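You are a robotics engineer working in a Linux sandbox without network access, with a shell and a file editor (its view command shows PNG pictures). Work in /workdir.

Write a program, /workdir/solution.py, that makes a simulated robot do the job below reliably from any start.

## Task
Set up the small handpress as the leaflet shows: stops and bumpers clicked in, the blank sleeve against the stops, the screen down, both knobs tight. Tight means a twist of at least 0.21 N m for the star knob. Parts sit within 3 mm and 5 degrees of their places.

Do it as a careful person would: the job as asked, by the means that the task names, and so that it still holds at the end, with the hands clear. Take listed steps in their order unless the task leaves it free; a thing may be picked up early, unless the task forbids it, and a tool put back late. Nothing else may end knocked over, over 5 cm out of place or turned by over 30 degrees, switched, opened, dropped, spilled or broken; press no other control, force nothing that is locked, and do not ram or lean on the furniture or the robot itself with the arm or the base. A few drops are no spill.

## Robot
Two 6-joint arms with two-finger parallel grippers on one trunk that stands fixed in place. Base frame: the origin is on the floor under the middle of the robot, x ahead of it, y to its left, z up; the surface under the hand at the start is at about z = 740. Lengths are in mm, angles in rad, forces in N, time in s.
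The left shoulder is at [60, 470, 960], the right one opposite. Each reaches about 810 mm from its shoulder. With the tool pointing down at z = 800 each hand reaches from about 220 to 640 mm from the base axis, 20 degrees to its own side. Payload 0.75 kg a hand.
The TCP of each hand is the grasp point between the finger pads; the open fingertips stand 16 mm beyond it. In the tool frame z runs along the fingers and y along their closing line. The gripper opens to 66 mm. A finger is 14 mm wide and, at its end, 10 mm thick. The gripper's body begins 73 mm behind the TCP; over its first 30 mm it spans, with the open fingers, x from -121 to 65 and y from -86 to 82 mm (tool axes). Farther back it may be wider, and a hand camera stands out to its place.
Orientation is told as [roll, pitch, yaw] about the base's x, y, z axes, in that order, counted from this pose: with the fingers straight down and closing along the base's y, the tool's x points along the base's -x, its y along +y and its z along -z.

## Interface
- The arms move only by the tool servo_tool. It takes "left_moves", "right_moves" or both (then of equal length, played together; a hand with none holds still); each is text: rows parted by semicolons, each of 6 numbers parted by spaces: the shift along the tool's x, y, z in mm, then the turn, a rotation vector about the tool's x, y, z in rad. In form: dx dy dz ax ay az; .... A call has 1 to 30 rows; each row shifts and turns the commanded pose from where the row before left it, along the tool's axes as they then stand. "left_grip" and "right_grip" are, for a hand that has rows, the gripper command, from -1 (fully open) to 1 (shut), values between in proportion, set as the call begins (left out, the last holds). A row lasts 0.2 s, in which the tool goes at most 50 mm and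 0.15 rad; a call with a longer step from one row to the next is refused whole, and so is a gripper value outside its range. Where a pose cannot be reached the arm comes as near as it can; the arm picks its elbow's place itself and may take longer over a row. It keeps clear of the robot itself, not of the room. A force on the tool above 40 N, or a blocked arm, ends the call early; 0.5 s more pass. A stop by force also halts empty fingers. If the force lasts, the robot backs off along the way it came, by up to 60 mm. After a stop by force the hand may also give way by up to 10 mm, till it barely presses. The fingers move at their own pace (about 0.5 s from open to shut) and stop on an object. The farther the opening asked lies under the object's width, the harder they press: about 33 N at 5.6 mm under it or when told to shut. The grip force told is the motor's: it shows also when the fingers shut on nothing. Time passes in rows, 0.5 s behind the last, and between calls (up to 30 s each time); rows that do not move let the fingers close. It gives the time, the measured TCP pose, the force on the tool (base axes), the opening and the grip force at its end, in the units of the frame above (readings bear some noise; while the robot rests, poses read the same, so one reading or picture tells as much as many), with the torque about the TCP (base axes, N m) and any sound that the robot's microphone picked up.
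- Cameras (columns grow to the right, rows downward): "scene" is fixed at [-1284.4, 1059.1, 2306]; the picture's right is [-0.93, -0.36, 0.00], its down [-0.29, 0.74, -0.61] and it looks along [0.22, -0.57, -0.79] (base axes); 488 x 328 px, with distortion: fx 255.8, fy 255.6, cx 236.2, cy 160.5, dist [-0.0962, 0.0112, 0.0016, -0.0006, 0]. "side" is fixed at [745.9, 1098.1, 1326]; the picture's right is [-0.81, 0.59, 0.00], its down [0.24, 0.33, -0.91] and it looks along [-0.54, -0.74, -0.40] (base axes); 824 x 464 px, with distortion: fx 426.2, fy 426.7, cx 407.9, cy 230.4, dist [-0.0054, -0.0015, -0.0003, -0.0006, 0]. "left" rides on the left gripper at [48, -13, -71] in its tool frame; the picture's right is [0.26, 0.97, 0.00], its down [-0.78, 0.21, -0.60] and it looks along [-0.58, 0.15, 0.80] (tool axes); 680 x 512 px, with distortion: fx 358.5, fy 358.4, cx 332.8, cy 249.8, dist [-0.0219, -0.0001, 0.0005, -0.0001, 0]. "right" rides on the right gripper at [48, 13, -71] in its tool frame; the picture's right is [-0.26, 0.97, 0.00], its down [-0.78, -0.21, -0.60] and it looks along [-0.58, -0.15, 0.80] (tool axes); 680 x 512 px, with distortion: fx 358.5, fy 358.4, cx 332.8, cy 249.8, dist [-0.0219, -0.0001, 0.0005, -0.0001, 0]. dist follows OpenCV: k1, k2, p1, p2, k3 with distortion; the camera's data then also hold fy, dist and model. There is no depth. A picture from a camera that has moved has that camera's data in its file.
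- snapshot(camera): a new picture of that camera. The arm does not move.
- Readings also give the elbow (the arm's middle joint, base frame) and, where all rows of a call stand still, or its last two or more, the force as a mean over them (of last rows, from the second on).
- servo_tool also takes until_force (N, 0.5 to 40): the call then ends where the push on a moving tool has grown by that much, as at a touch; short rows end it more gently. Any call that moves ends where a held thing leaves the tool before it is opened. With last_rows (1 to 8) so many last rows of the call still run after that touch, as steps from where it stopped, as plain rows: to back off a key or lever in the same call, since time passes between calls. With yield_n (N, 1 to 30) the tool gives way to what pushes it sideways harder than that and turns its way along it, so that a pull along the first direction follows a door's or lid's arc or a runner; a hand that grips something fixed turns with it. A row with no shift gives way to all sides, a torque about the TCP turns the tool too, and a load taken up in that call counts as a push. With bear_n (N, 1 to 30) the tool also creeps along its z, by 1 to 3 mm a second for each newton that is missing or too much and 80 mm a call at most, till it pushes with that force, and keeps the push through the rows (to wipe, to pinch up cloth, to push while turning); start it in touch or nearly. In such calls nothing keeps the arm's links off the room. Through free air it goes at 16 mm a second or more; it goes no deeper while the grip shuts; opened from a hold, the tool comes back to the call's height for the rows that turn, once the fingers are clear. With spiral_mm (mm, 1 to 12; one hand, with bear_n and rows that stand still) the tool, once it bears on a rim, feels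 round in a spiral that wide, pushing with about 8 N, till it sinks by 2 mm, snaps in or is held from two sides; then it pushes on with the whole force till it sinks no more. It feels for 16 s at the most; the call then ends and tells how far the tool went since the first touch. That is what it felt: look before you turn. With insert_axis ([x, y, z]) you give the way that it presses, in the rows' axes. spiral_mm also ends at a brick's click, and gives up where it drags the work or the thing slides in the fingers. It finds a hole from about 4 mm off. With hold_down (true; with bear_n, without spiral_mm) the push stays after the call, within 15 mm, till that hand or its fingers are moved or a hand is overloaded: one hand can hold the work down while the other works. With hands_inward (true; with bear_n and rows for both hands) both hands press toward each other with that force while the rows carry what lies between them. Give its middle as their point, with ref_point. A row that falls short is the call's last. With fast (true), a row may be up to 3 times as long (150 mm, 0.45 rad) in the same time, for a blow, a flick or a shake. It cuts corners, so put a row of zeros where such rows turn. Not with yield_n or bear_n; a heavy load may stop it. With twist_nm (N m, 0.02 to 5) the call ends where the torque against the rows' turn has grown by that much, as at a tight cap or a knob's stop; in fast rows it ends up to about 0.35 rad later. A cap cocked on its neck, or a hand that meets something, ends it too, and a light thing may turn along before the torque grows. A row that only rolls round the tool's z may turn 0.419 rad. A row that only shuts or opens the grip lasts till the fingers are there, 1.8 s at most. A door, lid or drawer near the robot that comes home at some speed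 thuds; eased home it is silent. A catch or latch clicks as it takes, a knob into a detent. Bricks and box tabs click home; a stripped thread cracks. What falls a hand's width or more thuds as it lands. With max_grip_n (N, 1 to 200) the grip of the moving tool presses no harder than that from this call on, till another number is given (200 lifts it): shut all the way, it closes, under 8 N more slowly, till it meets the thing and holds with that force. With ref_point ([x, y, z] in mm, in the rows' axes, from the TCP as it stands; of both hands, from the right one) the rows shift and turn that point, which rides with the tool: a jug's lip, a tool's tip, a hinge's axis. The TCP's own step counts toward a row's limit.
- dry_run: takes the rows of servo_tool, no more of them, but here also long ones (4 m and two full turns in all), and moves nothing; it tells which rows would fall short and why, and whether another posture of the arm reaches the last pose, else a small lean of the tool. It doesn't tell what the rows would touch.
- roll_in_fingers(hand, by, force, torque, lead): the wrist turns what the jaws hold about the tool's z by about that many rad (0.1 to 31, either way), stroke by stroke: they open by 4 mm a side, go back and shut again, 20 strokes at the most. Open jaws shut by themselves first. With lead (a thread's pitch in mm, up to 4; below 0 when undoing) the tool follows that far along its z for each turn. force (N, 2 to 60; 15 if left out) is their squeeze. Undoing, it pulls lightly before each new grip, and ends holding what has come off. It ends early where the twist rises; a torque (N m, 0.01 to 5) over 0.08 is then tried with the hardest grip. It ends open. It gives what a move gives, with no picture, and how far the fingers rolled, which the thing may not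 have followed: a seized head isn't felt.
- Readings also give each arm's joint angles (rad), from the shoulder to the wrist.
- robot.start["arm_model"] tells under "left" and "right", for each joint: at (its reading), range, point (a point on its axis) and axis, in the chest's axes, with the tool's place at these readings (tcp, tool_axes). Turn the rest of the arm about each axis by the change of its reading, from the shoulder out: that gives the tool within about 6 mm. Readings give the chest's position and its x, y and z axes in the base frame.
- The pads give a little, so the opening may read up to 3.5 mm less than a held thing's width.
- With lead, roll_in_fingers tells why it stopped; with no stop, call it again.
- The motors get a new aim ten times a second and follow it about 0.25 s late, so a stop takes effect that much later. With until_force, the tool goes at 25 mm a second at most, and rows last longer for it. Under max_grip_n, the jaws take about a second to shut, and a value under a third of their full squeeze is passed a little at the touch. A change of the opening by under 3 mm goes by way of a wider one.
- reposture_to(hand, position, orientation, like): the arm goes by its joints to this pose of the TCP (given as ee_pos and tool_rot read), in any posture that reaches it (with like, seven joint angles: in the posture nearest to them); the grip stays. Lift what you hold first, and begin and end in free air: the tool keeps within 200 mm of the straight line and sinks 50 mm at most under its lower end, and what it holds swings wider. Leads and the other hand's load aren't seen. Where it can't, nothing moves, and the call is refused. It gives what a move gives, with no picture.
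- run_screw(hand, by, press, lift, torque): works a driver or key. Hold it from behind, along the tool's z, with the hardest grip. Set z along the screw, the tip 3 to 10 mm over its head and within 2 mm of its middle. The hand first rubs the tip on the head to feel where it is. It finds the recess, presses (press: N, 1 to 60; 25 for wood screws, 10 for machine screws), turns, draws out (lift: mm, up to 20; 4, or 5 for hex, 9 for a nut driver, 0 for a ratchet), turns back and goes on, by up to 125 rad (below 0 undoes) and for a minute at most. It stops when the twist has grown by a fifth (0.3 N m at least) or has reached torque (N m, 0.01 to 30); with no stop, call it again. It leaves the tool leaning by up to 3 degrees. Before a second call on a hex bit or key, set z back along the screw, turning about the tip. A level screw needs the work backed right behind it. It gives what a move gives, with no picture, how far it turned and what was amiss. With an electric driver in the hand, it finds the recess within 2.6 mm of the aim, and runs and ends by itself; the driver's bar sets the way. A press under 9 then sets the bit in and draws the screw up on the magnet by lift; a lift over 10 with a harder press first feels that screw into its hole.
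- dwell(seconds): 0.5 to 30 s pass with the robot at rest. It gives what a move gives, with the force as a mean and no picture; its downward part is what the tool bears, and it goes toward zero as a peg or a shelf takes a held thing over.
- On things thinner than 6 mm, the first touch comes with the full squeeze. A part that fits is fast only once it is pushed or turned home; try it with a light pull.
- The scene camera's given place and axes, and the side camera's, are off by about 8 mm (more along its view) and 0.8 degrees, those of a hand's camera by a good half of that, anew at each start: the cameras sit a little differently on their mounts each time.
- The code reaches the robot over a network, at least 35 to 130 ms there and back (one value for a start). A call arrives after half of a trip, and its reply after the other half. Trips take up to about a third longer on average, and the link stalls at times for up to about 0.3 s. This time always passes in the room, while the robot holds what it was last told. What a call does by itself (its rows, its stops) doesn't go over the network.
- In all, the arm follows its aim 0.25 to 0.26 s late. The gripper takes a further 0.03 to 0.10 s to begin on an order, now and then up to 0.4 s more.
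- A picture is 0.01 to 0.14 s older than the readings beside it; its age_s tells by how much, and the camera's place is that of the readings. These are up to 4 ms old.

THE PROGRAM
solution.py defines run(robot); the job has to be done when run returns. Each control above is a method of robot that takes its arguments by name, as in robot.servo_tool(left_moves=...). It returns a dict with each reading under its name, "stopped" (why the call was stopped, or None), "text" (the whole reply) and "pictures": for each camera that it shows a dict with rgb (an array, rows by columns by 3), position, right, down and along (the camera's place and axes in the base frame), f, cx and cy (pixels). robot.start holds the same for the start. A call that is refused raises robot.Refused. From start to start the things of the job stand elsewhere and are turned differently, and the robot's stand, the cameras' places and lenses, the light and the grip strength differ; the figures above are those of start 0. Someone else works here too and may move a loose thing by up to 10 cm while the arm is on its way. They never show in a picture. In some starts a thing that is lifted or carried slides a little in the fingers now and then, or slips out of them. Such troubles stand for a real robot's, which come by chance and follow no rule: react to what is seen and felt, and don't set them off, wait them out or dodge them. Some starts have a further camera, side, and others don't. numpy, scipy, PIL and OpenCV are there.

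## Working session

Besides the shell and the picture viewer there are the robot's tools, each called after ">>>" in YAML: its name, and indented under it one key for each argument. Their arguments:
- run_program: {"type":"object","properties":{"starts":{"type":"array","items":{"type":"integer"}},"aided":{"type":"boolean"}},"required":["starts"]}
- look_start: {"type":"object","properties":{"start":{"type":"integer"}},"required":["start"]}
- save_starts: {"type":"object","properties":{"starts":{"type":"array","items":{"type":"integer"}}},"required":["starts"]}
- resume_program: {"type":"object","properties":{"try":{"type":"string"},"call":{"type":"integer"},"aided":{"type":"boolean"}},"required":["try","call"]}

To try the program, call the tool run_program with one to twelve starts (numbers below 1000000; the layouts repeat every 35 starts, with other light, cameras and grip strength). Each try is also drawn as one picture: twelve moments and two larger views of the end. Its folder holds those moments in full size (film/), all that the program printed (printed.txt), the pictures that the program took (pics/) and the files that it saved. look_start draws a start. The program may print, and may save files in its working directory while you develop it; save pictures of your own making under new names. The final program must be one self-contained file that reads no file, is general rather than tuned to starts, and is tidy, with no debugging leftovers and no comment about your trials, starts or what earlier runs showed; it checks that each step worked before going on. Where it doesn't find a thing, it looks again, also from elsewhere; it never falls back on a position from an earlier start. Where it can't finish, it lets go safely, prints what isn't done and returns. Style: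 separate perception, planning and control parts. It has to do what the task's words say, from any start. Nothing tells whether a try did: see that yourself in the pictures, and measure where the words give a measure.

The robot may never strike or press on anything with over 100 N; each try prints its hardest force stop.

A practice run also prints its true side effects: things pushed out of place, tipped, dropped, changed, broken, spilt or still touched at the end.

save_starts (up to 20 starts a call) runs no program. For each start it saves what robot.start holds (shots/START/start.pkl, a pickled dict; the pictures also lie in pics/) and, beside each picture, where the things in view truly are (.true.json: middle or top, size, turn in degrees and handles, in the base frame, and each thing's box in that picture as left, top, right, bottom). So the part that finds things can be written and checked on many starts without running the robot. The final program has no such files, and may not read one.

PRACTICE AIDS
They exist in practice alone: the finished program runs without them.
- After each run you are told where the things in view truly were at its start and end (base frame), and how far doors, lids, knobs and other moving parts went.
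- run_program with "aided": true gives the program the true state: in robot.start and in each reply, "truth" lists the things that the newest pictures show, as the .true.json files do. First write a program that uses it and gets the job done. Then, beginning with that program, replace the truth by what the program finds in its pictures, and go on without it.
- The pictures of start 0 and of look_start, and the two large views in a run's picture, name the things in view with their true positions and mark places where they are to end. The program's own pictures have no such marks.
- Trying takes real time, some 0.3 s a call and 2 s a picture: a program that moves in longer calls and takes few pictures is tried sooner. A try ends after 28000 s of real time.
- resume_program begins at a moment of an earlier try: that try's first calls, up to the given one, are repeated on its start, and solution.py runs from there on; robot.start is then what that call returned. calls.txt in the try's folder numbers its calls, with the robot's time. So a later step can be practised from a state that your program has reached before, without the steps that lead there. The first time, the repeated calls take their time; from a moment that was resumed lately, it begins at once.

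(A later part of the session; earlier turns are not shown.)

```bash
cd /workdir; cat src/22_parts.py src/30_view.py; cat exp/jf.py exp/bf.py
```

```text
TABLE, BED_HEIGHT = 740.0, 30.0
WORKSPACE = np.array([[220.0, -660.0], [780.0, 660.0]])

# Places on the bed, whose frame lies in the middle of its top with x toward the hinge.
RECESS = (-10.0, 25.0)
STOP_HOLES = [(75.0, 58.5), (-95.0, 58.5), (-146.6, 25.0)]
BUMPER_HOLES = [(-154.0, 89.0), (-154.0, -39.0)]
STUDS = [(139.0, 73.0), (139.0, -23.0)]
SLOT = (-60.0, -90.0)
NOTCH = (-10.0, -10.5)
SPARE_SPOTS = [(50.0, -85.0), (-148.0, -88.0)]
SCREEN_SEAT = level(-5, 25, 6)
HINGE_TOP, STUD_TOP, STEM, THREAD_PITCH = 6.0, 41.0, 8.0, 1.0


def bed_shape():
    shape = Shape(8).prism(rectangle(-180, 180, -120, 120), -30, 0, foot=False)
    shape.solids.clear()
    shape.solid(rectangle(-180, 180, -120, 120), -30, -9)
    for block in ((-180, -136.5, -120, 120), (116.5, 180, -120, 120), (-137, -30, 50.5, 120), (10, 117, 50.5, 120),
                  (-137, -30, -120, -0.5), (10, 117, -120, -0.5), (-31, 11, 71, 120), (-31, 11, -120, -21)):
        shape.solid(rectangle(*block), -10, 0)
    half = np.array([[-126.5, 25.5], [-20, 25.5], [-20, 46], [20, 46], [20, 25.5], [126.5, 25.5]])
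    shape.mark(np.r_[half, -half] + RECESS, 0)
    for hole in STOP_HOLES:
        shape.mark(circle(4, hole, 12), 0).mark(circle(7, hole, 12), 0)
    for hole in BUMPER_HOLES:
        shape.mark(circle(5, hole, 12), 0)
    shape.prism(rectangle(-118, -2, -104, -76), 0, 12).mark(rectangle(-108, -12, -94, -86), 12)
    shape.mark(rectangle(122, 163, -50, 100), HINGE_TOP).solid(rectangle(122, 163, -50, 100), 0, HINGE_TOP)
    shape.solid(rectangle(163, 178, -50, 100), 0, 13)
    shape.step = 4
    for stud in STUDS:
        shape.prism(circle(3, stud, 12), HINGE_TOP, STUD_TOP, foot=False)
    return shape


def tray_shape():
    shape = Shape(8).prism(rectangle(-170, 170, -128, 128), -8, 0, foot=False)
    shape.prism(rectangle(-150, 90, 96, 112), 0, 12.5).prism(rectangle(18, 38, -50, 70), 0, 10)
    shape.prism(rectangle(111, 139, -46, 74), 0, 19)
    for x in (-85, 85):
        shape.prism(rectangle(x - 6, x + 6, -128, -66), 0, 10)
    return shape


def board_shape():
    shape = Shape(8).prism(rectangle(-170, 170, -130, 130), -8, 0, foot=False)
    for x in (-100, 100):
        shape.prism(rectangle(x - 6, x + 6, -120, 120), 0, 10)
    return shape


def screen_shape():
    shape = Shape(8).prism(rectangle(-160, 160, -80, 80), 0, 20).mark(rectangle(-138, 128, -58, 58), 20)
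    shape.solids.clear()
    for bar in ((-160, -138, -80, 80), (128, 160, -80, 80), (-139, 129, 58, 80), (-139, 129, -80, -58)):
        shape.solid(rectangle(*bar), 0, 20)
    shape.solid(rectangle(-139, 129, -59, 59), 0, 1)
    return shape.mark(circle(3.8, (144, 48), 10), 20).mark(circle(3.8, (144, -48), 10), 20)


def peg_shape(head, height, stem):
    shape = Shape(3).lathe([(head, 0), (head, height - 0.8), (head - 0.7, height)], (0, 2))
    return shape.lathe([(stem - 0.8, -STEM), (stem, 0.8 - STEM), (stem, 0)], (0, 2), 12)


def knob_shape():
    star = circle(14.6 + 1.74 * np.cos(np.arange(36) * np.pi / 3), count=36)
    return Shape(3).prism(star, 11, 23, core=circle(14.6, count=12)).prism(circle(7.5, count=12), 0, 11)


def jaw_shape():
    shape = Shape(3).prism(rectangle(-15, 21.3, -21, 21), 0, 8).prism(rectangle(17.6, 21.3, -21, 21), -8, 0)
    return shape.mark(circle(3.4, count=12), 8)


def squeegee_shape():
    handle = [(3.6, 18), (3.6, 70), (3.1, 71.8), (1.8, 73.1), (0.3, 73.6)]
    return Shape(5).lathe(handle, (0,), 12, (42.1, 5.5)).prism(rectangle(-47, 47, -3, 3), 0, 18)


class Kind:
    """A sort of thing, with its shape.

    Fold is how many turns about its z leave it the same (0: any), drop how far over its seat it may be let go,
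    and squeeze the hardest grip that it gets. Rests are the tilts, in degrees, at which it can lie. Colour tells
    by lightness, redness and yellowness whether a spot may belong to it, and sure is the merit that a find needs.
    """

    def __init__(self, name, shape, fold=1, drop=0.0, squeeze=200, rests=(0,), colour=None, sure=0.52):
        self.name, self.shape, self.fold, self.drop, self.squeeze = name, shape, fold, drop, squeeze
        self.rests, self.colour, self.sure = np.array(rests) * DEG, colour, sure

    def twins(self, T, count=24):
        """The poses that cannot be told from T."""
        count = self.fold or count
        if not self.fold and abs(T[2, 2]) < 0.98:
            T = T @ level(0, 0, 0, np.arctan2(T[2, 1], T[2, 0]))
        return [T @ level(0, 0, 0, 2 * np.pi * k / count) for k in range(count)]

    def alike(self, A, B):
        """Are two poses turned in about the same way?"""
        M = A[:3, :3].T @ B[:3, :3]
        if not self.fold:
            return M[2, 2] > 0.88
        return M[2, 2] + (abs if self.fold == 2 else float)(M[0, 0] + M[1, 1]) > 2.75


def is_red(light, red, yellow):
    return red > 0.35


def is_green(light, red, yellow):
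    return red < -0.22


def is_black(light, red, yellow):
    return (light < -0.15) & (red < 0.03) & (yellow < -0.02)


def is_white(light, red, yellow):
    return (light > 0.1) & (red < 0.03) & (yellow < -0.02)


BED = Kind("bed", bed_shape(), sure=0.45)
TRAY = Kind("tray", tray_shape(), sure=0.45)
BOARD = Kind("board", board_shape(), fold=2, sure=0.45)
PLATEN = Kind("platen", Shape(8).prism(rectangle(-126, 126, -25, 25), 0, 9), fold=2, drop=1, colour=is_green)
STOP = Kind("stop", peg_shape(11, 5, 3.9), fold=0, drop=4, rests=(0, 48, 90, 180), colour=is_red)
BUMPER = Kind("bumper", peg_shape(10, 6, 4.8), fold=0, drop=4, rests=(0, 57, 90, 180), colour=is_black)
SLEEVE = Kind("sleeve", Shape(8).prism(rectangle(-125, 125, -22, 22), 0, 3, foot=False), fold=2, drop=5, squeeze=12,
              colour=is_white)
SCREEN = Kind("screen", screen_shape())
JAW = Kind("jaw", jaw_shape(), drop=3, rests=(0, -14, -28, 180))
KNOB = Kind("knob", knob_shape(), fold=0, rests=(0, 54, 90, 180), colour=is_black)
SQUEEGEE = Kind("squeegee", squeegee_shape(), fold=2, sure=0.38)
JAW_ON_STUD = jaw_shape().prism(circle(3, count=16), 8, 15, foot=False)

# What lies about at first, in the order in which it is sought: how many, and how high over the table.
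LOW, ANY_HEIGHT = range(0, 19, 3), range(0, 73, 3)
STOCK = [(SCREEN, 1, [18]), (PLATEN, 1, [18]), (SLEEVE, 1, [18]), (TRAY, 1, [0]), (SQUEEGEE, 1, [11]), (BOARD, 1, [0]),
         (KNOB, 2, LOW), (JAW, 2, LOW), (STOP, 3, LOW), (BUMPER, 2, LOW)]
# Likely places of one kind of thing in the frame of another: the holder on the tray, and the board under the platen.
HINTS = [(SQUEEGEE, TRAY, level(127, 14, 3, np.pi / 2)), *[(BOARD, PLATEN, level(0, y, -10)) for y in (97, -97)]]

# The leaflet's steps in their order: each part, and its seat in the bed's frame.
LEAFLET = [(PLATEN, level(*RECESS, -9)),
           *[(STOP, level(*hole, 0)) for hole in STOP_HOLES],
           *[(BUMPER, level(*hole, 0)) for hole in BUMPER_HOLES],
           (SLEEVE, level(-10.6, 25.5, 0)),
           (SCREEN, SCREEN_SEAT),
           *[(JAW, level(*stud, 26)) for stud in STUDS],
           *[(KNOB, level(*stud, 34)) for stud in STUDS],
           (SQUEEGEE, level(*SLOT, -6))]


class Thing:
    """One thing on the table or in a hand."""

    def __init__(self, kind, T):
        self.kind, self.pose = kind, T
        self.seat = None        # its pose in the bed's frame, once it is fitted
        self.home = T[:3, 3]    # where it was at first
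        self.fresh = False      # has it just been sought anew, after a doubt?

    @property
    def shape(self):
        return self.kind.shape

    @property
    def place(self):
        return self.pose[:3, 3]

    def carries(self, other):
        """Does another thing lie over this board?"""
        low, high = self.shape.boxes[:, 0].min(0), self.shape.boxes[:, 1].max(0)
        place = carry(inverse(self.pose), other.place)
        return np.all((low[:2] < place[:2]) & (place[:2] < high[:2]))


# ----------------------------------------------------------------------------
# Perception: pictures and edges
# ----------------------------------------------------------------------------

BORDER = np.array(list(itertools.product((0, 340, 680), (0, 256, 512))), float)     # pixels round a hand's picture


def sample(image, pixels):
    """Interpolated values of an image at an array of pixel positions."""
    flat = pixels.reshape(-1, pixels.shape[-2], 2).astype(np.float32)
    values = cv2.remap(image, flat, None, cv2.INTER_LINEAR, borderMode=cv2.BORDER_REPLICATE)
    return values.reshape(pixels.shape[:-1] + image.shape[2:]).astype(np.float32)


def colour_step(difference, mean):
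    """Size of a change of colour, relative to the brightness at which it happens."""
    grey = difference.mean(-1)
    tint = difference - grey[..., None]
    return np.sqrt(grey ** 2 + (tint ** 2).sum(-1)) / (mean.mean(-1) + 25)


class View:
    """A picture of a hand camera, with the pose from which it was taken."""

    def __init__(self, eye, picture, q, opening):
        self.eye, self.q, self.opening = eye, q, opening
        self.rgb = np.ascontiguousarray(picture["rgb"][:, :, :3])
        self.K = np.array([[picture["f"], 0, picture["cx"] - 0.5],
                           [0, picture.get("fy", picture["f"]), picture["cy"] - 0.5], [0, 0, 1]])
        self.dist = np.asarray(picture.get("dist", np.zeros(5)), float)
        self.pose = eye.tool(q) @ eye.mount
        self.mask = None

    @property
    def origin(self):
        return self.pose[:3, 3]

    @property
    def tool(self):
        return self.pose @ inverse(self.eye.mount)

    def pixels(self, local):
        """Pixels of points given in the camera's frame."""
        depth = np.maximum(local[..., 2], 1.0)
        x, y = local[..., 0] / depth, local[..., 1] / depth
        k1, k2, p1, p2, _ = self.dist
        r2 = np.minimum(x * x + y * y, 3.0)
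        radial = 1 + r2 * (k1 + k2 * r2)
        u = x * radial + 2 * p1 * x * y + p2 * (r2 + 2 * x * x)
        v = y * radial + p1 * (r2 + 2 * y * y) + 2 * p2 * x * y
        return np.stack([self.K[0, 0] * u + self.K[0, 2], self.K[1, 1] * v + self.K[1, 2]], -1)

    def project(self, points):
        return self.pixels((points - self.origin) @ self.pose[:3, :3])

    def slopes(self, points):
        """Change of each point's pixel with its place (n x 2 x 3)."""
        ahead, behind = self.project(points + 0.05 * np.array([np.eye(3), -np.eye(3)])[:, :, None])
        return np.moveaxis(ahead - behind, 0, -1) * 10

    def rays(self, pixels):
        flat = cv2.undistortPoints(np.asarray(pixels, float).reshape(-1, 1, 2), self.K, self.dist)[:, 0]
        return unit(np.c_[flat, np.ones(len(flat))] @ self.pose[:3, :3].T)

    def on_plane(self, pixels, z):
        rays = self.rays(pixels)
        return self.origin + rays * ((z - self.origin[2]) / np.minimum(rays[:, 2:], -1e-3))

    def free(self):
        """The pixels that the fingers leave free."""
        if self.mask is None:
            self.mask = np.full(self.rgb.shape[:2], 255, np.uint8)
            to_camera = inverse(self.eye.mount)
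            for side, solid in itertools.product((1, -1), FINGER):
                corners = carry(to_camera, (solid.corners + Y * self.opening / 2) * [1, side, 1])
                cuts = [a + (b - a) * (a[2] - 8) / (a[2] - b[2])
                        for a in corners[corners[:, 2] > 8] for b in corners[corners[:, 2] <= 8]]
                hull = cv2.convexHull(self.pixels(np.array([*corners[corners[:, 2] > 8], *cuts])).astype(np.int32))
                cv2.fillConvexPoly(self.mask, hull, 0)
            self.mask = cv2.erode(self.mask, np.ones((5, 5), np.uint8), borderValue=0,
                                  borderType=cv2.BORDER_CONSTANT)
        return self.mask

    def beside(self, things):
        """The pixels that the fingers and some things leave free."""
        mask = self.free().copy()
        for thing in things:
            corners = carry(inverse(self.pose) @ thing.pose, thing.shape.corners())
            if corners[:, 2].min() > 20:
                cv2.fillConvexPoly(mask, cv2.convexHull(self.pixels(corners).astype(np.int32)), 0)
        return mask

    def shows(self, points):
        pixels = np.round(self.project(points)).astype(int)
        height, width = self.rgb.shape[:2]
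        u, v = np.clip(pixels[..., 0], 0, width - 1), np.clip(pixels[..., 1], 0, height - 1)
        return (self.free()[v, u] > 0) & ((points - self.origin) @ self.pose[:3, 2] > 20)


class Edges:
    """The edge points of a posed shape that one view shows."""

    def __init__(self, view, shape, T, others=()):
        eye = carry(inverse(T), view.origin)
        points = carry(T, shape.edges[:, 0])
        index = np.flatnonzero(shape.facing(eye) & view.shows(points))
        for other, S in [(shape, T), *others] if len(index) else []:
            back = inverse(S)
            local, eye = carry(back, points), carry(back, view.origin)
            for solid in other.in_the_way(local, eye):
                index = index[~solid.hides(local[index], eye, -0.2 if other is shape else 0.0)]
        self.view, self.index, self.points = view, index, points[index]
        self.pixels = view.project(self.points)
        slopes = view.slopes(self.points)
        self.along = unit(np.einsum("nij,nj->ni", slopes, shape.edges[index, 1] @ T[:3, :3].T))
        self.across = self.along[:, ::-1] * [1, -1]
        self.slopes = np.einsum("ni,nij->nj", self.across, slopes)

    def contrast(self, reach):
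        """Offsets across the edges, and how strong an edge the picture has at each."""
        offsets = np.arange(-reach - 2, reach + 3.0)
        line = self.pixels[:, None] + self.across[:, None] * offsets[:, None]
        left, middle, right = (sample(self.view.rgb, line + k * self.along[:, None]) for k in (-1.5, 0, 1.5))
        mean = (left + middle + right) / 3
        across = colour_step(mean[:, 2:] - mean[:, :-2], mean[:, 1:-1])
        along = colour_step(right - left, mean)[:, 1:-1] / 1.5
        return offsets[1:-1], np.maximum(across - 0.7 * along, 0)

    def search(self, reach):
        """Per point: how many pixels away the likeliest edge lies, and its weight."""
        if not len(self.index):
            return np.zeros(0), np.zeros(0)
        offsets, strength = self.contrast(reach)
        before, at, after = strength[:, :-2], strength[:, 1:-1], strength[:, 2:]
        merit = np.sqrt(at) * (at >= before) * (at >= after) * np.exp(-0.7 * (offsets[1:-1] / reach) ** 2)
        n, k = np.arange(len(merit)), merit.argmax(1)
        a, b, c = before[n, k], at[n, k], after[n, k]
        found = offsets[k + 1] + np.clip(0.5 * (a - c) / np.minimum(a - 2 * b + c, -1e-6), -0.5, 0.5)
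        return found, np.clip((b - 0.02) / 0.08, 0, 1) * (merit[n, k] > 0)

    def support(self):
        """Per point, from 0 to 1: does the picture have an edge right there?"""
        found, weight = self.search(2)
        return weight * np.exp(-0.5 * (found / 0.9) ** 2)

    def rows(self, about):
        """Change of each offset with a twist of the shape about a point."""
        return np.c_[self.slopes, np.cross(self.points - about, self.slopes)]


def robust_solve(rows, found, weight, scale, stiffness, pull):
    """The step x that best meets rows @ x = found and stays near pull, with few false edges heeded."""
    step = np.zeros(rows.shape[1])
    for width in (3 * scale, 1.5 * scale, scale, scale):
        w = weight / (1 + ((rows @ step - found) / width) ** 2) ** 2 / max(1.0, scale) ** 2
        step = np.linalg.solve(rows.T @ (rows * w[:, None]) + stiffness, rows.T @ (w * found) + stiffness @ pull)
    return step


def fit_shape(shape, T, views, slack, others=(), reaches=(6, 4, 2, 2), pinned=(0, 0, 0)):
    """Move a shape onto its edges; slack is how far it may shift and turn per axis, but not along pinned."""
    start, stiffness = T, np.diag(1 / np.asarray(slack, float) ** 2)
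    stiffness[:3, :3] += 50 * np.outer(pinned, pinned)
    for reach in reaches:
        seen = [Edges(view, shape, T, others) for view in views]
        found, weight = np.concatenate([edges.search(reach) for edges in seen], 1)
        rows = np.concatenate([edges.rows(T[:3, 3]) for edges in seen])
        T = nudged(T, robust_solve(rows, found, weight, 0.4 * reach, stiffness, twist_between(T, start)))
    return T


def agreement(shape, T, views, others=()):
    """The share of a shape's edges that the views confirm, and how many points tell so."""
    support = np.concatenate([Edges(view, shape, T, others).support() for view in views])
    return support.sum() / (len(support) + 8), len(support)


def confirmation(shape, T, views, others=()):
    """Like the agreement, but low also where only the edges that run one way are confirmed."""
    seen = [Edges(view, shape, T, others) for view in views]
    support = np.concatenate([edges.support() for edges in seen])
    tangents = np.concatenate([shape.edges[edges.index, 1] for edges in seen])
    shares = [(support[along].sum() + 2) / (along.sum() + 4) for along in np.abs(tangents[:, :2].T) > 0.7]
    return min(support.sum() / (len(support) + 8), 1.5 * min(shares))


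import sys; A_=sys.argv[1:]; sys.argv=sys.argv[:1]
exec(open('/workdir/exp/dev.py').read())
import glob,os
log=lambda *a:None
FL=turned(np.eye(4),np.pi*Z,np.array([3.15,0,0]))
for run in A_:
    out=[]
    for f in sorted(glob.glob(f'runs/{run}/st/*.pkl'),key=lambda f:int(os.path.basename(f).split('_')[0])):
        name=os.path.basename(f)[:-4]; w,scene,held=undump(f); a=int('right' in name)
        if held[a][0] is None or held[a][0].kind is not JAW: continue
        v,scene,held=state(run,name); th,G,style=held[a]
        T,s=fit_in_hand(JAW,G,v,style.rough)
        own=copy.copy(v); own.pose=v.eye.mount
        F=fit_shape(JAW.shape,T@FL,[own],(1,.3,1,.01,.02,.02),(),(4,2,2),unit(FINGERTIP-own.origin)); s2=agreement(JAW.shape,F,[own])[0]
        s=agreement(JAW.shape,T,[own])[0]
        out.append('%s:%.2f/%+.2f%s'%(name[:-4],s,s2-s,'*' if s2>s else ''))
    print(run,*out,flush=True)
import sys; A_=sys.argv[1:]; sys.argv=sys.argv[:1]
exec(open('/workdir/exp/dev.py').read())
import glob,os,re
log=lambda *a:None
def nums(s): return np.array(re.findall(r'-?\d+\.?\d*',s),float)
def new(scene,v,mode):
    bed=scene.bed; T0=level(*bed.place[:2],scene.table+BED_HEIGHT,yaw_of(bed.pose))
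    fitted=[o for o in scene.things if o.seat is not None and o.kind in mode[0]]
    shape=assembly([(BED.shape,np.eye(4))]+[(o.shape,o.seat) for o in fitted])
    others=[(o.shape,o.pose) for o in scene.things if o is not bed and o not in fitted and gap(o.pose,bed.pose)<320]
    fits=[]
    for d in [(0,0)]+(list(circle(3.5,count=4)) if mode[1] else []):
        T=fit_shape(shape,shifted(T0,(*d,0)),[v],(2.5,2.5,mode[2],.002,.002,.017),others,(8,5,3,2))
        fits.append((agreement(shape,T,[v],others)[0]-0.004*np.linalg.norm((T-T0)[:3,3]),T))
    return max(fits,key=lambda f:f[0])
rows=[]
for run in A_:
    L=open(f'runs/{run}/log.txt').read().split('\n'); seeks=[]; 
    for i,l in enumerate(L):
        if l.startswith('leg '): kind=l.split()[1]
        if l.startswith('  tap 0'): seeks.append([kind,None,None])
        if l.startswith('  tap'): last=l; seeks[-1][2]=nums(l)[8] if seeks[-1][2] is None else seeks[-1][2]
        if l.startswith('  found'): n=nums(last); seeks[-1][1]=(n[4:6]+n[6:8])/2
    seeks=[s for s in seeks if s[0] in('stop','bumper','jaw')]
    aims=[]
    for f in sorted(glob.glob(f'runs/{run}/st/*.pkl'),key=lambda f:int(os.path.basename(f).split('_')[0])):
        name=os.path.basename(f)[:-4]; w,scene,held=undump(f); a=int('right' in name); th=held[a][0]
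        if th is None or th.kind not in(STOP,BUMPER,JAW): continue
        for k,seat in LEAFLET:
            d=th.place-(scene.bed.pose@seat)[:3,3]
            if k is th.kind and np.linalg.norm(d[:2])<14 and 15<d[2]<45: aims.append((name,seat,th.kind))
    if len(aims)!=len(seeks): print(run,'mismatch',len(aims),len(seeks)); continue
    for (name,seat,kind),(kn,truth,surf) in zip(aims,seeks):
        v,scene,held=state(run,name); p=seat[:3,3]+(15*Z if kind is JAW else 0); res=[]; t0=time.time()
        for mode in (((),0,.7),((),1,.7),((PLATEN,STOP,BUMPER,SCREEN),1,.7),((PLATEN,STOP,BUMPER,SCREEN),1,1.5)):
            s,T=new(scene,v,mode); res.append((s,carry(T,p)))
        o=res[0][1]
        print(run[4:],name[:-4],kn,'truth',None if truth is None else truth.round(1),'%.1f'%surf,'|',*['%.2f %s'%(s,(q-o).round(1)) for s,q in res],flush=True)
        if truth is not None and surf>-2.5: rows.append([np.r_[truth,surf]-(q-o) for s,q in res])
rows=np.array(rows); print('rms',np.sqrt((rows**2).mean(0)),len(rows))
```

```bash
cd /workdir; cat src/40_planning.py
```

```text
# ----------------------------------------------------------------------------
# Planning: room for the hands
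# ----------------------------------------------------------------------------

def skin(solid, step):
    """Points along the lines between the corners of a solid."""
    points = np.concatenate([np.linspace(a, b, int(np.linalg.norm(b - a) / step) + 2)
                             for a, b in itertools.combinations(solid.corners, 2)])
    points = points[solid.distance(points) > -0.1]
    kept = list(solid.corners)
    for point in points:
        if np.linalg.norm(kept - point, axis=1).min() > 0.7 * step:
            kept.append(point)
    return np.array(kept)


TIP_SKIN = skin(FINGER_END, 6)
FINGER_SKIN = np.concatenate([TIP_SKIN, skin(FINGER[1], 12), skin(FINGER[2], 22)])
BODY_SKIN = np.concatenate([skin(solid, step) for solid, step in zip(BODY, (20, 20, 15, 45))])


def finger_points(opening, points=FINGER_SKIN):
    """Points on both fingers, in the tool's frame."""
    return np.concatenate([(points + Y * opening / 2) * [1, side, 1] for side in (1, -1)])


def body_points(arm):
    return BODY_SKIN * [1, -arm.side, 1]


def hand_points(arm, opening):
    return np.r_[body_points(arm), finger_points(opening)]


def hand_gap(A, B):
    """How far two open hands stay from each other, with the wide berth that the robot gives them."""
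    points = np.r_[BODY_SKIN[::3], finger_points(FULL_OPENING)[::6],
                   list(itertools.product((-121, -30, 65), (-86, 0, 86), (-73, -103)))]
    return cKDTree(carry(A, points)).query(carry(B, points))[0].min()


def carry_each(poses, points):
    """Points carried by each of several poses."""
    poses = poses.astype(np.float32)
    return (poses[:, :3, :3] @ points.T.astype(np.float32) + poses[:, :3, 3:]).swapaxes(1, 2)


class Ground:
    """A map of the heights of all that stands on the table, in cells of a millimetre."""

    CORNER, SIZE = np.array([120, -800]), (780, 1600)
    MARGINS = (0, 1, 2, 4, 7, 12)

    def __init__(self, things, table):
        self.table, heights = table, np.full(self.SIZE, table, np.float32)
        for thing in things:
            for solid in thing.shape.solids:
                corners = carry(thing.pose, solid.corners)[:, :2] - self.CORNER
                low = np.clip(np.floor(corners.min(0)).astype(int), 0, self.SIZE)
                high = np.clip(np.ceil(corners.max(0)).astype(int) + 1, 0, self.SIZE)
                window = heights[low[0]:high[0], low[1]:high[1]]
                normals = solid.normals @ thing.pose[:3, :3].T
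                cells = np.moveaxis(np.indices(window.shape), 0, -1) + low + self.CORNER
                left = solid.limits + normals @ thing.place - cells @ normals[:, :2].T
                up = normals[:, 2] > -1e-6
                top = (left[..., up] / np.maximum(normals[up, 2], 1e-6)).min(-1)
                bottom = (left[..., ~up] / normals[~up, 2]).max(-1)
                window[...] = np.where(top >= bottom, np.maximum(window, top), window)
        self.maps = [cv2.dilate(heights, np.ones((2 * m + 1, 2 * m + 1), np.uint8)).ravel() for m in self.MARGINS]

    def cells(self, points):
        row, column = ((points[..., k] + (0.5 - int(self.CORNER[k]))).astype(np.int32) for k in (0, 1))
        return row * self.SIZE[1] + column

    def heights(self, points, margin=0):
        return self.maps[self.MARGINS.index(margin)].take(self.cells(points), mode="clip")

    def headrooms(self, points, margins):
        """How high sets of points stay over everything within each of some margins around them."""
        cells, z = self.cells(points), np.ascontiguousarray(points[..., 2])
        return [(z - self.maps[self.MARGINS.index(m)].take(cells, mode="clip")).min(-1) for m in margins]

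    def headroom(self, points, margin=0):
        return self.headrooms(points, [margin])[0]


def heading_to(arm, spot):
    return np.arctan2(*(spot - arm.chain.shoulder)[1::-1])


def strain(arm, tools):
    """How awkward poses are for an arm; infinite where it cannot reach them or rise from them."""
    q, allowed = arm.reach(tools)
    allowed = allowed & arm.reach(pose(20 * Z) @ tools)[1]
    hand = carry_each(tools, np.concatenate([solid.corners for solid in BODY]) * [1, -arm.side, 1])
    room = (hand[..., 0] - TRUNK - 14 * (np.abs(hand[..., 1]) > 380)).min(-1)
    cost = sum(5.0 * (np.abs(q - bad).max(-1) < 0.2) for bad in arm.shunned) + 2 / np.maximum(room, 2)
    q = np.moveaxis(q, -1, 0)
    cost += (0.2 / (q[2] - 0.45)) ** 2 + (0.25 / q[4]) ** 2 + (q[3] / 2.2) ** 4 + (q[5] / 2.8) ** 4
    return np.where(allowed & (room > 0), cost, np.inf)


def body_crowding(arm, tools, ground):
    """How tight poses are for a hand's body; infinite where it would touch something."""
    room = ground.headroom(carry_each(tools, body_points(arm)), 4)
    return np.where(room > 2, 4 / np.maximum(room, 2), np.inf)


def finger_crowding(tools, points, openings, ground):
    """How high fingers at several poses and openings stay over the ground, and over what is near them."""
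    spread = (tools[:, :3, 1] * openings[:, None] / 2).astype(np.float32)[:, None]
    return np.minimum(*(ground.headrooms(carry_each(tools, points * [1, side, 1]) + side * spread, (0, 1, 2, 4, 7))
                        for side in (1, -1)))


# ----------------------------------------------------------------------------
# Planning: grasps
# ----------------------------------------------------------------------------

PAD = np.array([FINGERTIP + (x, 0, -up) for up in np.arange(0, 24, 0.5) for x in np.linspace(-7, 7, 15)])
UPRIGHT, OVER = pose(), pose(R=rot(X * np.pi))
GRAZES = (1.0, 2.2)     # how much higher than planned a thing may be taken: as a rule, and where there is no other way


class Grasp:
    """A pose of the tool in a thing's frame, with the width between the pads there."""

    def __init__(self, spot, heading, tilt, width, tip, cost=0.0, side=UPRIGHT, rough=False, endwise=False):
        """The pads close on a spot, across the heading; their tips reach down to z = tip.

        All this is told in the frame side, whose z points to where the hand comes from.
        A rough grasp does not lie flat on the thing's faces, and only serves to bring it to a stage.
        An endwise one leaves room for the other hand to take the thing by its other end.
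        """
        axes = tool_axes(heading, tilt)
        pad = PAD @ axes.T
        lift = tip - pad[:, 2].min()
        touch = pad[pad[:, 2] + lift < max(2 * spot[2] - tip, tip + 3)].mean(0)
        self.tool, self.up = side @ pose(np.r_[spot[:2] - touch[:2], lift], axes), side[:3, 2]
        self.width, self.tilt, self.below, self.rough, self.endwise = width, tilt, side is OVER, rough, endwise
        self.cost = cost + 0.6 * tilt ** 2
        self.slack = max(3.3, 1.1 * (spot[2] - tip))    # how far the thing may slide out before the grasp is rough

    def on_twin(self, T):
        """This grasp on a twin of the thing, whose pose in the thing's frame is T."""
        grasp = copy.copy(self)
        grasp.tool, grasp.up = T @ self.tool, T[:3, :3] @ self.up
        return grasp

    def as_held(self, T):
        """This grasp as it has come out, with the thing at T in the tool's frame; small errors are passed over."""
        held, error = copy.copy(self), T @ self.tool
        if np.linalg.norm(carry(error, FINGERTIP) - FINGERTIP) > 4 or np.linalg.norm(rotvec(error)) > 0.07:
            held.tool = inverse(T)
        held.cost, held.rough = 0.0, self.rough or self.has_slid(T)
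        return held

    def has_slid(self, T):
        """Is little of the thing left between the pads, with it at T in the tool's frame?"""
        return (carry(inverse(T), FINGERTIP) - carry(self.tool, FINGERTIP)) @ self.up > self.slack


@functools.cache
def grasps_for(kind):
    """The ways to hold a thing; those that its symmetry adds are left out."""
    tilts, slight = np.arange(-35, 61, 5) * DEG, np.arange(-20, 41, 10) * DEG
    half, quarter = np.pi, np.pi / 2
    if kind is PLATEN:
        return [Grasp((0, 0, 5), 0, tilt, 50, 2) for tilt in tilts]
    if kind is SLEEVE:
        return ([Grasp((0, 0, 1), 0, tilt, 44, -2 - abs(tilt)) for tilt in tilts]
                + [Grasp((0, 0, 1), 0, tilt, 44, 0, 6) for tilt in tilts])
    if kind in (STOP, BUMPER):
        head, stem = (22, 7.8) if kind is STOP else (20, 9.6)
        return ([Grasp((0, 0, 1.5), 0, tilt, head, tip, cost) for tilt in tilts for tip, cost in ((-1.5, 0), (0.5, 0.7))]
                + [Grasp((0, 0, 5.5), 0, tilt, stem, 3, side=OVER) for tilt in slight])
    if kind is SCREEN:
        return [Grasp((0, y, 12), heading, tilt, 22, 4) for y in (-69, 69) for heading in (0, half) for tilt in tilts]
    if kind is JAW:
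        return ([Grasp((x, 0, 4.8), heading, tilt, 42, 1.8, abs(x - 3) / 15)
                 for x in (-6, 3, 11) for heading in (0, half) for tilt in tilts]
                + [Grasp((3.1, 0, 4.8), heading, tilt, 36.3, tip, cost)
                   for heading in (quarter, -quarter) for tilt in tilts for tip, cost in ((1.8, 0.3), (3.3, 3))]
                + [Grasp((3.1, 0, 4.5), heading + askew, tilt, (width + 12 * abs(np.sin(askew))) / np.cos(askew), 1.5,
                         2 + 10 * abs(askew), rough=True)
                   for heading, width in ((0, 42), (half, 42), (quarter, 36.3), (-quarter, 36.3))
                   for askew in np.array([-24, -12, 12, 24]) * DEG for tilt in tilts[1::2]]
                + [Grasp((3, 0, -3.5), heading, tilt, 42, -6.5, side=OVER) for heading in (0, half) for tilt in slight])
    if kind is KNOB:
        return ([Grasp((0, 0, 17), 0, tilt, 31.5, 11) for tilt in tilts]
                + [Grasp((0, 0, -4), 0, tilt, 15, -7, side=OVER) for tilt in slight])
    if kind is TRAY:
        return ([Grasp((28, y, 6), heading, tilt, 20, 2.5, abs(y) / 100)
                 for y in (-35, 0, 30, 55) for heading in (quarter, -quarter) for tilt in tilts[::2]]
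                + [Grasp((x, 104, 8), heading, tilt, 16, 3, 2)
                   for x in (-110, -50, 10, 70) for heading in (0, half) for tilt in tilts[::2]])
    return ([Grasp((x, 0, 62), 0, tilt, 18, 52, abs(x) / 40) for x in (-25, 0, 25) for tilt in tilts]
            + [Grasp((-29, 0, 58), 0, tilt, 18, 49, 1, endwise=True) for tilt in np.array([55, 60, 65]) * DEG])


def pinches_for(thing):
    """Rough grasps on a thing as it lies, from all sides on which the pads meet it about opposite each other."""
    side, grasps = pose(R=thing.pose[:3, :3].T), []
    corners = np.concatenate([solid.corners for solid in thing.shape.solids]) @ side[:3, :3]
    for heading in np.arange(36) * 10 * DEG:
        closing = rot(Z * heading) @ Y
        across = corners @ closing
        a, b = corners[across > across.max() - 0.7].mean(0), corners[across < across.min() + 0.7].mean(0)
        askew, tip = np.linalg.norm(np.cross(a - b, closing)), min(a[2], b[2]) - 3
        if askew < min(0.5 * np.ptp(across), 10) and tip > corners[:, 2].min():
            grasps += [Grasp((a + b) / 2, heading, tilt * DEG, np.ptp(across), tip, askew / 2, side, rough=True)
                       for tilt in range(-30, 61, 10)]
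    return grasps


class Hold:
    """An arm's grasp on a thing in a given pose, how wide the fingers open there, and how far it can turn."""

    def __init__(self, arm, grasp, T, opening, arc=0.0):
        self.arm, self.grasp, self.pose, self.opening, self.arc = arm, grasp, T, opening, arc

    @property
    def tool(self):
        return self.pose @ self.grasp.tool


class Access:
    """What it costs each arm to take or leave a thing with each grasp, at the best of some poses."""

    SPARES = ((2.5, 2.5), (4, 1.3), (6.5, 0.6), (10, 0.2), (15, 0.0))   # room beside each pad, and its price
    NEARNESS = np.array([3.0, 1.0, 0.5, 0.15])      # the price of passing within 1, 2, 4 and 7 mm of something

    def __init__(self, arms, grasps, poses, ground, drop=0.0):
        """With drop, the thing may be let go that much above the poses."""
        self.arms, self.grasps, self.poses = arms, grasps, np.array(poses)
        tools = self.poses @ np.array([grasp.tool for grasp in grasps])[:, None]
        costs = np.full((len(arms), *tools.shape[:2]), np.inf)
        self.openings = np.zeros(tools.shape[:2])
        g, k = np.nonzero((np.abs(tools[..., 2, 1]) < 0.36) & (tools[..., 2, 2] < -0.3))
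        strains = np.array([strain(arm, tools[g, k]) for arm in arms])
        usable = np.isfinite(strains).any(0)
        g, k, strains = g[usable], k[usable], strains[:, usable]
        tools, widths = tools[g, k], np.array([grasp.width for grasp in grasps])[g]
        slopes, shut = np.abs(tools[:, 2, 1]), finger_crowding(tools, TIP_SKIN, widths, ground)
        fingers, rises, index = np.full(len(g), np.inf), np.zeros(len(g)), np.flatnonzero(shut[0] > 0.6 - drop)
        for spare, price in self.SPARES:
            opening = np.minimum(widths[index] + 2 * spare, FULL_OPENING)
            room = np.minimum(shut[:, index], finger_crowding(tools[index], FINGER_SKIN, opening, ground))
            rise = np.maximum(0.6 - room[0], 0.0)
            cost = price + self.NEARNESS @ (room[1:] + rise < 0) + 0.1 * rise + 2 * slopes[index]
            better = (rise <= drop) & (spare > 1 + 8 * slopes[index]) & (cost < fingers[index])
            chosen = index[better]
            fingers[chosen], rises[chosen] = cost[better], rise[better]
            self.openings[g[chosen], k[chosen]] = opening[better]
            index = index[rise <= drop]
        tools[:, 2, 3] += rises
        for a, arm in enumerate(arms):
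            index = np.flatnonzero(np.isfinite(strains[a] + fingers))
            costs[a, g[index], k[index]] = strains[a, index] + fingers[index] + body_crowding(arm, tools[index], ground)
        self.table, self.costs, self.best = costs, costs.min(2), costs.argmin(2)
        self.arcs = np.zeros(self.costs.shape)

    def for_turning(self, enough, least=0.6):
        """With poses that go round once: prefer wide clockwise arcs, and begin at their start."""
        count = len(self.poses)
        step, best = 2 * np.pi / count, np.full(self.costs.shape, np.inf)
        worst = self.table
        for length in range(1, int(enough / step) + 1):
            worst = np.maximum(worst, np.roll(self.table, length, 2))
            starts = 0.4 * worst + 0.8 * self.table + 2.5 * (enough - length * step)
            better = (starts.min(2) < best) & (length * step > least)
            best[better], self.best[better] = starts.min(2)[better], starts.argmin(2)[better]
            self.arcs[better] = length * step
        self.costs = best
        return self

    def hold(self, a, g):
        k = self.best[a, g]
        return Hold(self.arms[a], self.grasps[g], self.poses[k], self.openings[g, k], self.arcs[a, g])

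    def cheapest(self):
        """The best hold of all, if there is any."""
        costs = self.costs + [grasp.cost for grasp in self.grasps]
        return self.hold(*np.unravel_index(costs.argmin(), costs.shape)) if np.isfinite(costs.min()) else None
< truncated lines 287-313 >
... leave=None, staged=False):
        self.cost, self.take, self.leave, self.staged = cost, take, leave, staged


def cheapest_leg(grasps, takes, leaves, weight=1.0):
    """The best way from one access to another, in one hand or handed over to the other."""
    own = np.array([grasp.cost for grasp in grasps])
    costs = takes.costs + weight * leaves.costs + own
    best = np.unravel_index(costs.argmin(), costs.shape)
    if np.isfinite(costs[best]):
        return Leg(costs[best], takes.hold(*best), leaves.hold(*best))
    givers = getters = [grasp.endwise for grasp in grasps]
    if not any(givers):
        givers = [grasp.below for grasp in grasps]
        getters = [not grasp.below and grasp.width < 40 and abs(grasp.tilt) < 0.62 for grasp in grasps]
    gives = np.where(givers, takes.costs + 3 * own, np.inf)
    gets = np.where(getters, weight * leaves.costs + 3 * own, np.inf)[::-1]
    giver = (gives.min(1) + gets.min(1)).argmin()
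    cost = gives[giver].min() + gets[giver].min() + 3
    if not np.isfinite(cost):
        return Leg(np.inf)
    return Leg(cost, takes.hold(giver, gives[giver].argmin()), leaves.hold(1 - giver, gets[giver].argmin()))


def stages_for(kind, bed, ground):
    """The free places on the press where a thing can be put down to be grasped anew, each with its twins."""
    quarter = np.pi / 2
    if kind is PLATEN:
        spots = [level(-15, 92, 0), level(-15, -34, 0), level(*SLOT, 12)]
    elif kind is SLEEVE:
        spots = [level(*SLOT, 12)]
    elif kind in (STOP, BUMPER):
        spots = [level(x, y, STEM) for x, y in ((-105, -38), (-60, -38), (45, -45), (-150, -90), (-115, 98), (-55, 92))]
    elif kind is KNOB:
        spots = ([SCREEN_SEAT @ level(x, y, 20) for x, y in ((-149, 0), (-149, -60), (-149, 60), (-60, -69), (-60, 69))]
                 + [level(x, -90, 0) for x in (-150, 50)])
    elif kind is JAW:
        spots = [SCREEN_SEAT @ level(x, y, 20, yaw) @ pose((-14, 0, 0)) for x, y, yaw in (
            (-138, 0, 0), (-138, 38, 0), (-138, -38, 0), (-160, 0, 2 * quarter), (128, 0, 2 * quarter),
            *[(x, side * y, turn * side * quarter) for x in (-95, 20) for side in (1, -1)
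              for y, turn in ((58, -1), (80, 1))])]
    else:
        spots = []
    return [kind.twins(bed @ spot) for spot in spots
            if ground.headroom(carry(bed @ spot, kind.shape.edges[:, 0]), 1) > -2.5]


def plan_leg(arms, thing, bed, seat, ground, detour):
    """The first leg of the best way for a thing to its seat, straight or by way of one or two stages."""
    kind, holders = thing.kind, [arm for arm in arms if arm.held is thing]
    grasps = grasps_for(kind) + [arm.style.as_held(arm.grasp) for arm in holders]
    takes = InHand(arms, grasps, *holders) if holders else access_to_take(arms, grasps, kind.twins(thing.pose), ground)
    if not np.isfinite(takes.costs.min()):
        return Leg(np.inf)
    if kind is KNOB:
        leaves = Access(arms, grasps, kind.twins(bed @ seat, 48), ground).for_turning(1.1)
    else:
        leaves = Access(arms, grasps, kind.twins(bed @ seat), ground, kind.drop)
    leaves.costs[:, [grasp.rough for grasp in grasps]] = np.inf
    if not np.isfinite(leaves.costs.min()):
        raise Failure(f"no hand can get at the seat of the {kind.name}")
    best = cheapest_leg(grasps, takes, leaves, 1.5)
    if best.cost <= takes.costs.min() + 1.5 * leaves.costs.min() + detour + 1:
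        return best
    stages = [Access(arms, grasps, stage, ground, 1.5) for stage in stages_for(kind, bed, ground)]
    last = [cheapest_leg(grasps, stage, leaves, 1.5).cost for stage in stages]
    for stage, onward in zip(stages, last):
        onward = min(onward, *(cheapest_leg(grasps, stage, other).cost + detour + cost
                               for other, cost in zip(stages, last)))
        leg = cheapest_leg(grasps, takes, stage)
        if leg.cost + detour + onward < best.cost:
            best = Leg(leg.cost + detour + onward, leg.take, leg.leave, True)
    return best


def plan_meeting(giver, taker, kind, grasp):
    """A pose in the air for the thing that one hand gives, and its twin for the other hand's grasp."""
    gives, below = inverse(giver.grasp), giver.style.below
    along, free_end = rot(-X * taker.side * np.pi / 2), rot(-Y * np.sign(gives[0, 2]) * np.pi / 2 * (not below))
    poses = np.array([pose((x, y, 1000), rot(Z * swing) @ rot(X * rise) @ along @ rot(Z * roll) @ free_end)
                      for x, y in ((380, 0), (430, 0), (340, 0)) for swing in (0, 0.35, -0.35)
                      for rise in (0, 0.35, -0.35) for roll in np.arange(12) * np.pi / 6])
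    twins = [twin for twin in kind.twins(np.eye(4)) if (twin @ grasp.tool)[:3, 2] @ gives[:3, 2] < 0
             and not (below and abs((twin @ grasp.tool)[:3, 1] @ gives[:3, 1]) > 0.3)]
    if not twins:
        raise Failure(f"the {kind.name} cannot be handed over")
    costs = np.array([strain(giver, poses @ gives) + strain(taker, poses @ twin @ grasp.tool)
                      + 3 * (1 + gives[:3, 2] @ (twin @ grasp.tool)[:3, 2]) for twin in twins])
    t, k = np.unravel_index(costs.argmin(), costs.shape)
    if not np.isfinite(costs[t, k]):
        raise Failure("the hands cannot meet")
    return poses[k], twins[t]


def plan_set_aside(arm, bed, ground):
    """A pose of the tool at which the held thing is back where it came from, or else on a free spot of the bed."""
    tools = [] if arm.source is None else [arm.source @ inverse(arm.grasp), arm.source @ arm.style.tool]
    tools = np.array(tools + [pose(spot, tool_axes(heading_to(arm, spot), tilt * DEG))
                              for tilt in (15, 35) for spot in carry(bed, raised(SPARE_SPOTS, 20))])
    points = np.r_[carry(arm.grasp, arm.held.shape.edges[:, 0]), finger_points(min(arm.opening + 8, FULL_OPENING))]
    tools[:, 2, 3] += 0.5 - ground.headroom(carry_each(tools, points))
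    costs = strain(arm, tools) + body_crowding(arm, tools, ground) + 3 * np.arange(len(tools))
    if not np.isfinite(costs.min()):
        raise Failure(f"there is no place to put the {arm.held.kind.name} down")
    return tools[costs.argmin()]


# ----------------------------------------------------------------------------
# Planning: making room, pressing and looking
# ----------------------------------------------------------------------------

EASY_REACH, FULL_REACH = 665.0, 739.0   # how far from a shoulder a part is easy to fit, and can be fitted at all
HOOK_GAP = 6.0                          # between the fingers and the wall by which they are to pull the bed
LEEWAY = 41.0                           # how far the bed or the tray may end from where it stood


def free_way(board, way, ground, leeway=LEEWAY):
    """How far the bed or the tray may slide along a direction, over a ground without it and what it carries."""
    edges = board.shape.edges
    front = carry(board.pose, edges[edges[:, 3] @ board.pose[:3, :3].T @ way > 0.2, 0])
    lengths = np.arange(150.0)
    astray = np.linalg.norm((board.place - board.home + lengths[:, None] * way)[:, :2], axis=1)
    barred = (astray > leeway) & (np.gradient(astray) > 0)
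    barred |= ground.headroom(raised(front[:, :2], ground.table + 3) + (lengths[:, None, None] + 9) * way) < 0
    return max(np.r_[barred, True].argmax() - 1, 0)


def plan_pull(arms, bed, ground):
    """How far to pull the bed toward the robot, where its studs or holes lie too far away."""
    spans = carry(bed.pose, raised(STUDS + STOP_HOLES + BUMPER_HOLES, 0))[:, None] - [arm.chain.shoulder for arm in arms]
    farthest = np.array([np.linalg.norm((spans - way * X)[..., :2], axis=2).min(1).max() for way in range(150)])
    wanted, needed = np.sum(farthest > EASY_REACH), np.sum(farthest > FULL_REACH)
    return max(min(wanted, free_way(bed, -X, ground)),
               min(needed and needed + 7, free_way(bed, -X, ground, 1.4 * LEEWAY)))


def grasp_cost(arms, kind, T, ground):
    grasps = grasps_for(kind)
    return (access_to_take(arms, grasps, kind.twins(T), ground).costs + [grasp.cost for grasp in grasps]).min()


def plan_tray_shift(arms, thing, tray, things, table):
    """A shift of the tray after which a thing on it or beside it can be grasped; None if the tray has no way to go.

    Where no shift promises that, it is the longest one toward the robot, which lets down what leans on the tray.
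    """
    ground, best = Ground([other for other in things if not tray.carries(other)], table), (np.inf, None)
    for angle, share in ((0, 1), (25, 1), (-25, 1), (50, 1), (-50, 1), (90, 1), (-90, 1), (0, 1.55)):
        way = rot(Z * angle * DEG) @ -X
        shift = way * free_way(tray, way, ground, share * LEEWAY)
        if np.linalg.norm(shift) > 10:
            moved = {other: Thing(other.kind, shifted(other.pose, shift * tray.carries(other))) for other in things}
            cost = grasp_cost(arms, thing.kind, moved.pop(thing).pose, Ground(moved.values(), table))
            cost = cost + abs(angle) * DEG if share == 1 else min(cost + 8, 50)
            best = min(best, (cost, shift), key=lambda option: option[0])
    return best[1]


def plan_move_aside(arms, thing, bed, ground):
    """A leg that brings a thing, lying as it does, to a free spot of the bed where it is easier to grasp."""
    grasps, best = pinches_for(thing), Leg(np.inf)
    if not grasps:
        return best
    takes = access_to_take(arms, grasps, [thing.pose], ground)
    lie, outline = pose(R=thing.pose[:3, :3]), thing.shape.edges[:, 0]
    lie[2, 3] = -carry(lie, outline)[:, 2].min()
    for spot, yaw in itertools.product(SPARE_SPOTS, np.arange(8) * np.pi / 4):
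        T = bed @ level(*spot, 0, yaw) @ lie
        leg = cheapest_leg(grasps, takes, Access(arms, grasps, [T], ground, 1.5))
        if leg.cost < best.cost and ground.headroom(carry(T, outline), 4) > -2.5:
            leg.cost += grasp_cost(arms, thing.kind, T, ground)
            best = min(best, leg, key=lambda option: option.cost)
    return best


def plan_push(arms, thing, ground):
    """An arm, a pose of its shut fingertips beside a thing, and a shift that takes it where it is easier to grasp."""
    outline, fingers, options = carry(thing.pose, thing.shape.edges[:, 0]), finger_points(0), []
    floor, middle = outline[:, 2].min(), outline.mean(0)
    for way, length in itertools.product(raised(circle(1, count=12), 0), (25, 50)):
        stages = np.linspace(0, length, 6)[:, None, None] * way
        if ground.headroom(outline + stages[1:]).min() < -2.5 or middle[0] + length * way[0] < WORKSPACE[0, 0] + 55:
            continue
        merit = min(grasp_cost(arms, thing.kind, shifted(thing.pose, length * way), ground), 15) + length / 25
        for arm in arms:
            tools = np.array([pose(middle, tool_axes(heading_to(arm, middle) + aside, tilt, roll)) @ pose(-FINGERTIP)
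                              for aside in (0, 0.5, -0.5) for tilt in np.arange(0, 71, 10) * DEG for roll in (0, 1.57)])
            tools[:, 2, 3] += floor + 2.5 - carry_each(tools, fingers)[..., 2].min(1)
            points = carry_each(tools, fingers)
            ahead = np.where(points[..., 2] < outline[:, 2].max() + 2, points @ way, -np.inf).max(1)
            tools[:, :3, 3] += np.outer((outline @ way).min() - 3 - ahead, way)
            costs = merit + np.max([strain(arm, poses) + body_crowding(arm, poses, ground)
                                    + np.where(ground.headroom(carry_each(poses, fingers), 1) > 0.5, 0, np.inf)
                                    for poses in (pose(stage[0]) @ tools for stage in stages)], 0)
            options.append((costs.min(), arm, tools[costs.argmin()], (length + 3) * way))
    cost, *push = min(options, key=lambda option: option[0], default=[np.inf])
    if not np.isfinite(cost):
        raise Failure(f"the {thing.kind.name} lies where no hand can get at it")
    return push


def fingertips_on(spot, axes):
    """The pose of the tool at which the lowest part of its shut fingers is on a spot."""
    points = finger_points(0, FINGER_END.corners) @ axes.T
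    lowest = points[:, 2].min()
    return pose(spot - np.r_[points[points[:, 2] < lowest + 1, :2].mean(0), lowest], axes)


def cheapest_pose(options, ground, margin, depth=0.0):
    """The easiest of some options (arm, pose, cost) for shut fingers, which may seem to sink in by a depth."""
    best = np.inf, None, None
    for arm, T, cost in options:
        room = ground.headrooms(carry(T, finger_points(0)), (margin, 4))
        cost += strain(arm, T[None])[0] + body_crowding(arm, T[None], ground)[0] + (room[1] < -depth)
        if room[0] > -depth and cost < best[0]:
            best = cost, arm, T
    return best[1:]


def plan_hook(arms, bed, ground):
    """An arm and a pose for its shut fingers in the bed's recess or notch, from which they can pull the bed nearer."""
    toward, options = -np.sign(bed[0, 0]), []
    for arm, (middle, half) in itertools.product(arms, ((RECESS, 126.5), (NOTCH, 20.0))):
        spot = carry(bed, (middle[0] + (half - 10 - HOOK_GAP) * toward, middle[1], -6))
        heading = heading_to(arm, spot)
        for tilt, across in itertools.product(np.arange(0, 45, 5) * DEG, (-np.pi / 2, np.pi / 2)):
            T = fingertips_on(spot, tool_axes(heading, tilt, heading + across))
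            options.append((arm, shifted(T, (spot - carry(T, FINGERTIP)) * [1, 1, 0]), 3 * tilt ** 2))
    return cheapest_pose(options, ground, 1)


def plan_touch(arms, spot, ground):
    """An arm and a pose in which its shut fingertips rest on a spot, over a ground without the thing that is there."""
    arm, T = cheapest_pose([(arm, fingertips_on(spot, tool_axes(heading_to(arm, spot), tilt, roll)), 2 * tilt ** 2 + roll)
                            for arm in arms for tilt in np.arange(0, 60, 5) * DEG for roll in (0, np.pi / 2)],
                           ground, 2, 1.5)
    if arm is None:
        raise Failure("no hand can press there")
    return arm, T


def plan_view(arm, spot, distance, elevation, swing, ground, other):
    """A free pose of the tool from which its camera looks at a spot about as asked; None if there is none."""
    heading = heading_to(arm, spot) + swing
    changes = np.array(list(itertools.product((0, 30, 60, 100, 150, 220), (0, -0.2, 0.2, -0.4, -0.6), (0, -0.4, 0.4))))
    cameras = [pose(spot, tool_axes(heading + aside, 54 * DEG - elevation - higher) @ arm.eye.mount[:3, :3])
               @ pose(-(distance + farther) * Z) for farther, higher, aside in changes]
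    tools = np.array(cameras) @ inverse(arm.eye.mount)
    costs = 0.3 * strain(arm, tools) + np.abs(changes) @ (0.01, 2, 1)
    costs[ground.headroom(carry_each(tools, hand_points(arm, FULL_OPENING)[::3]), 12) < 25] = np.inf
    for k in np.argsort(costs)[:np.isfinite(costs).sum()]:
        if min(hand_gap(tools[k], other), hand_gap(tools[k], shifted(other, -40 * Z))) > 25:
            return tools[k]
    return None
```

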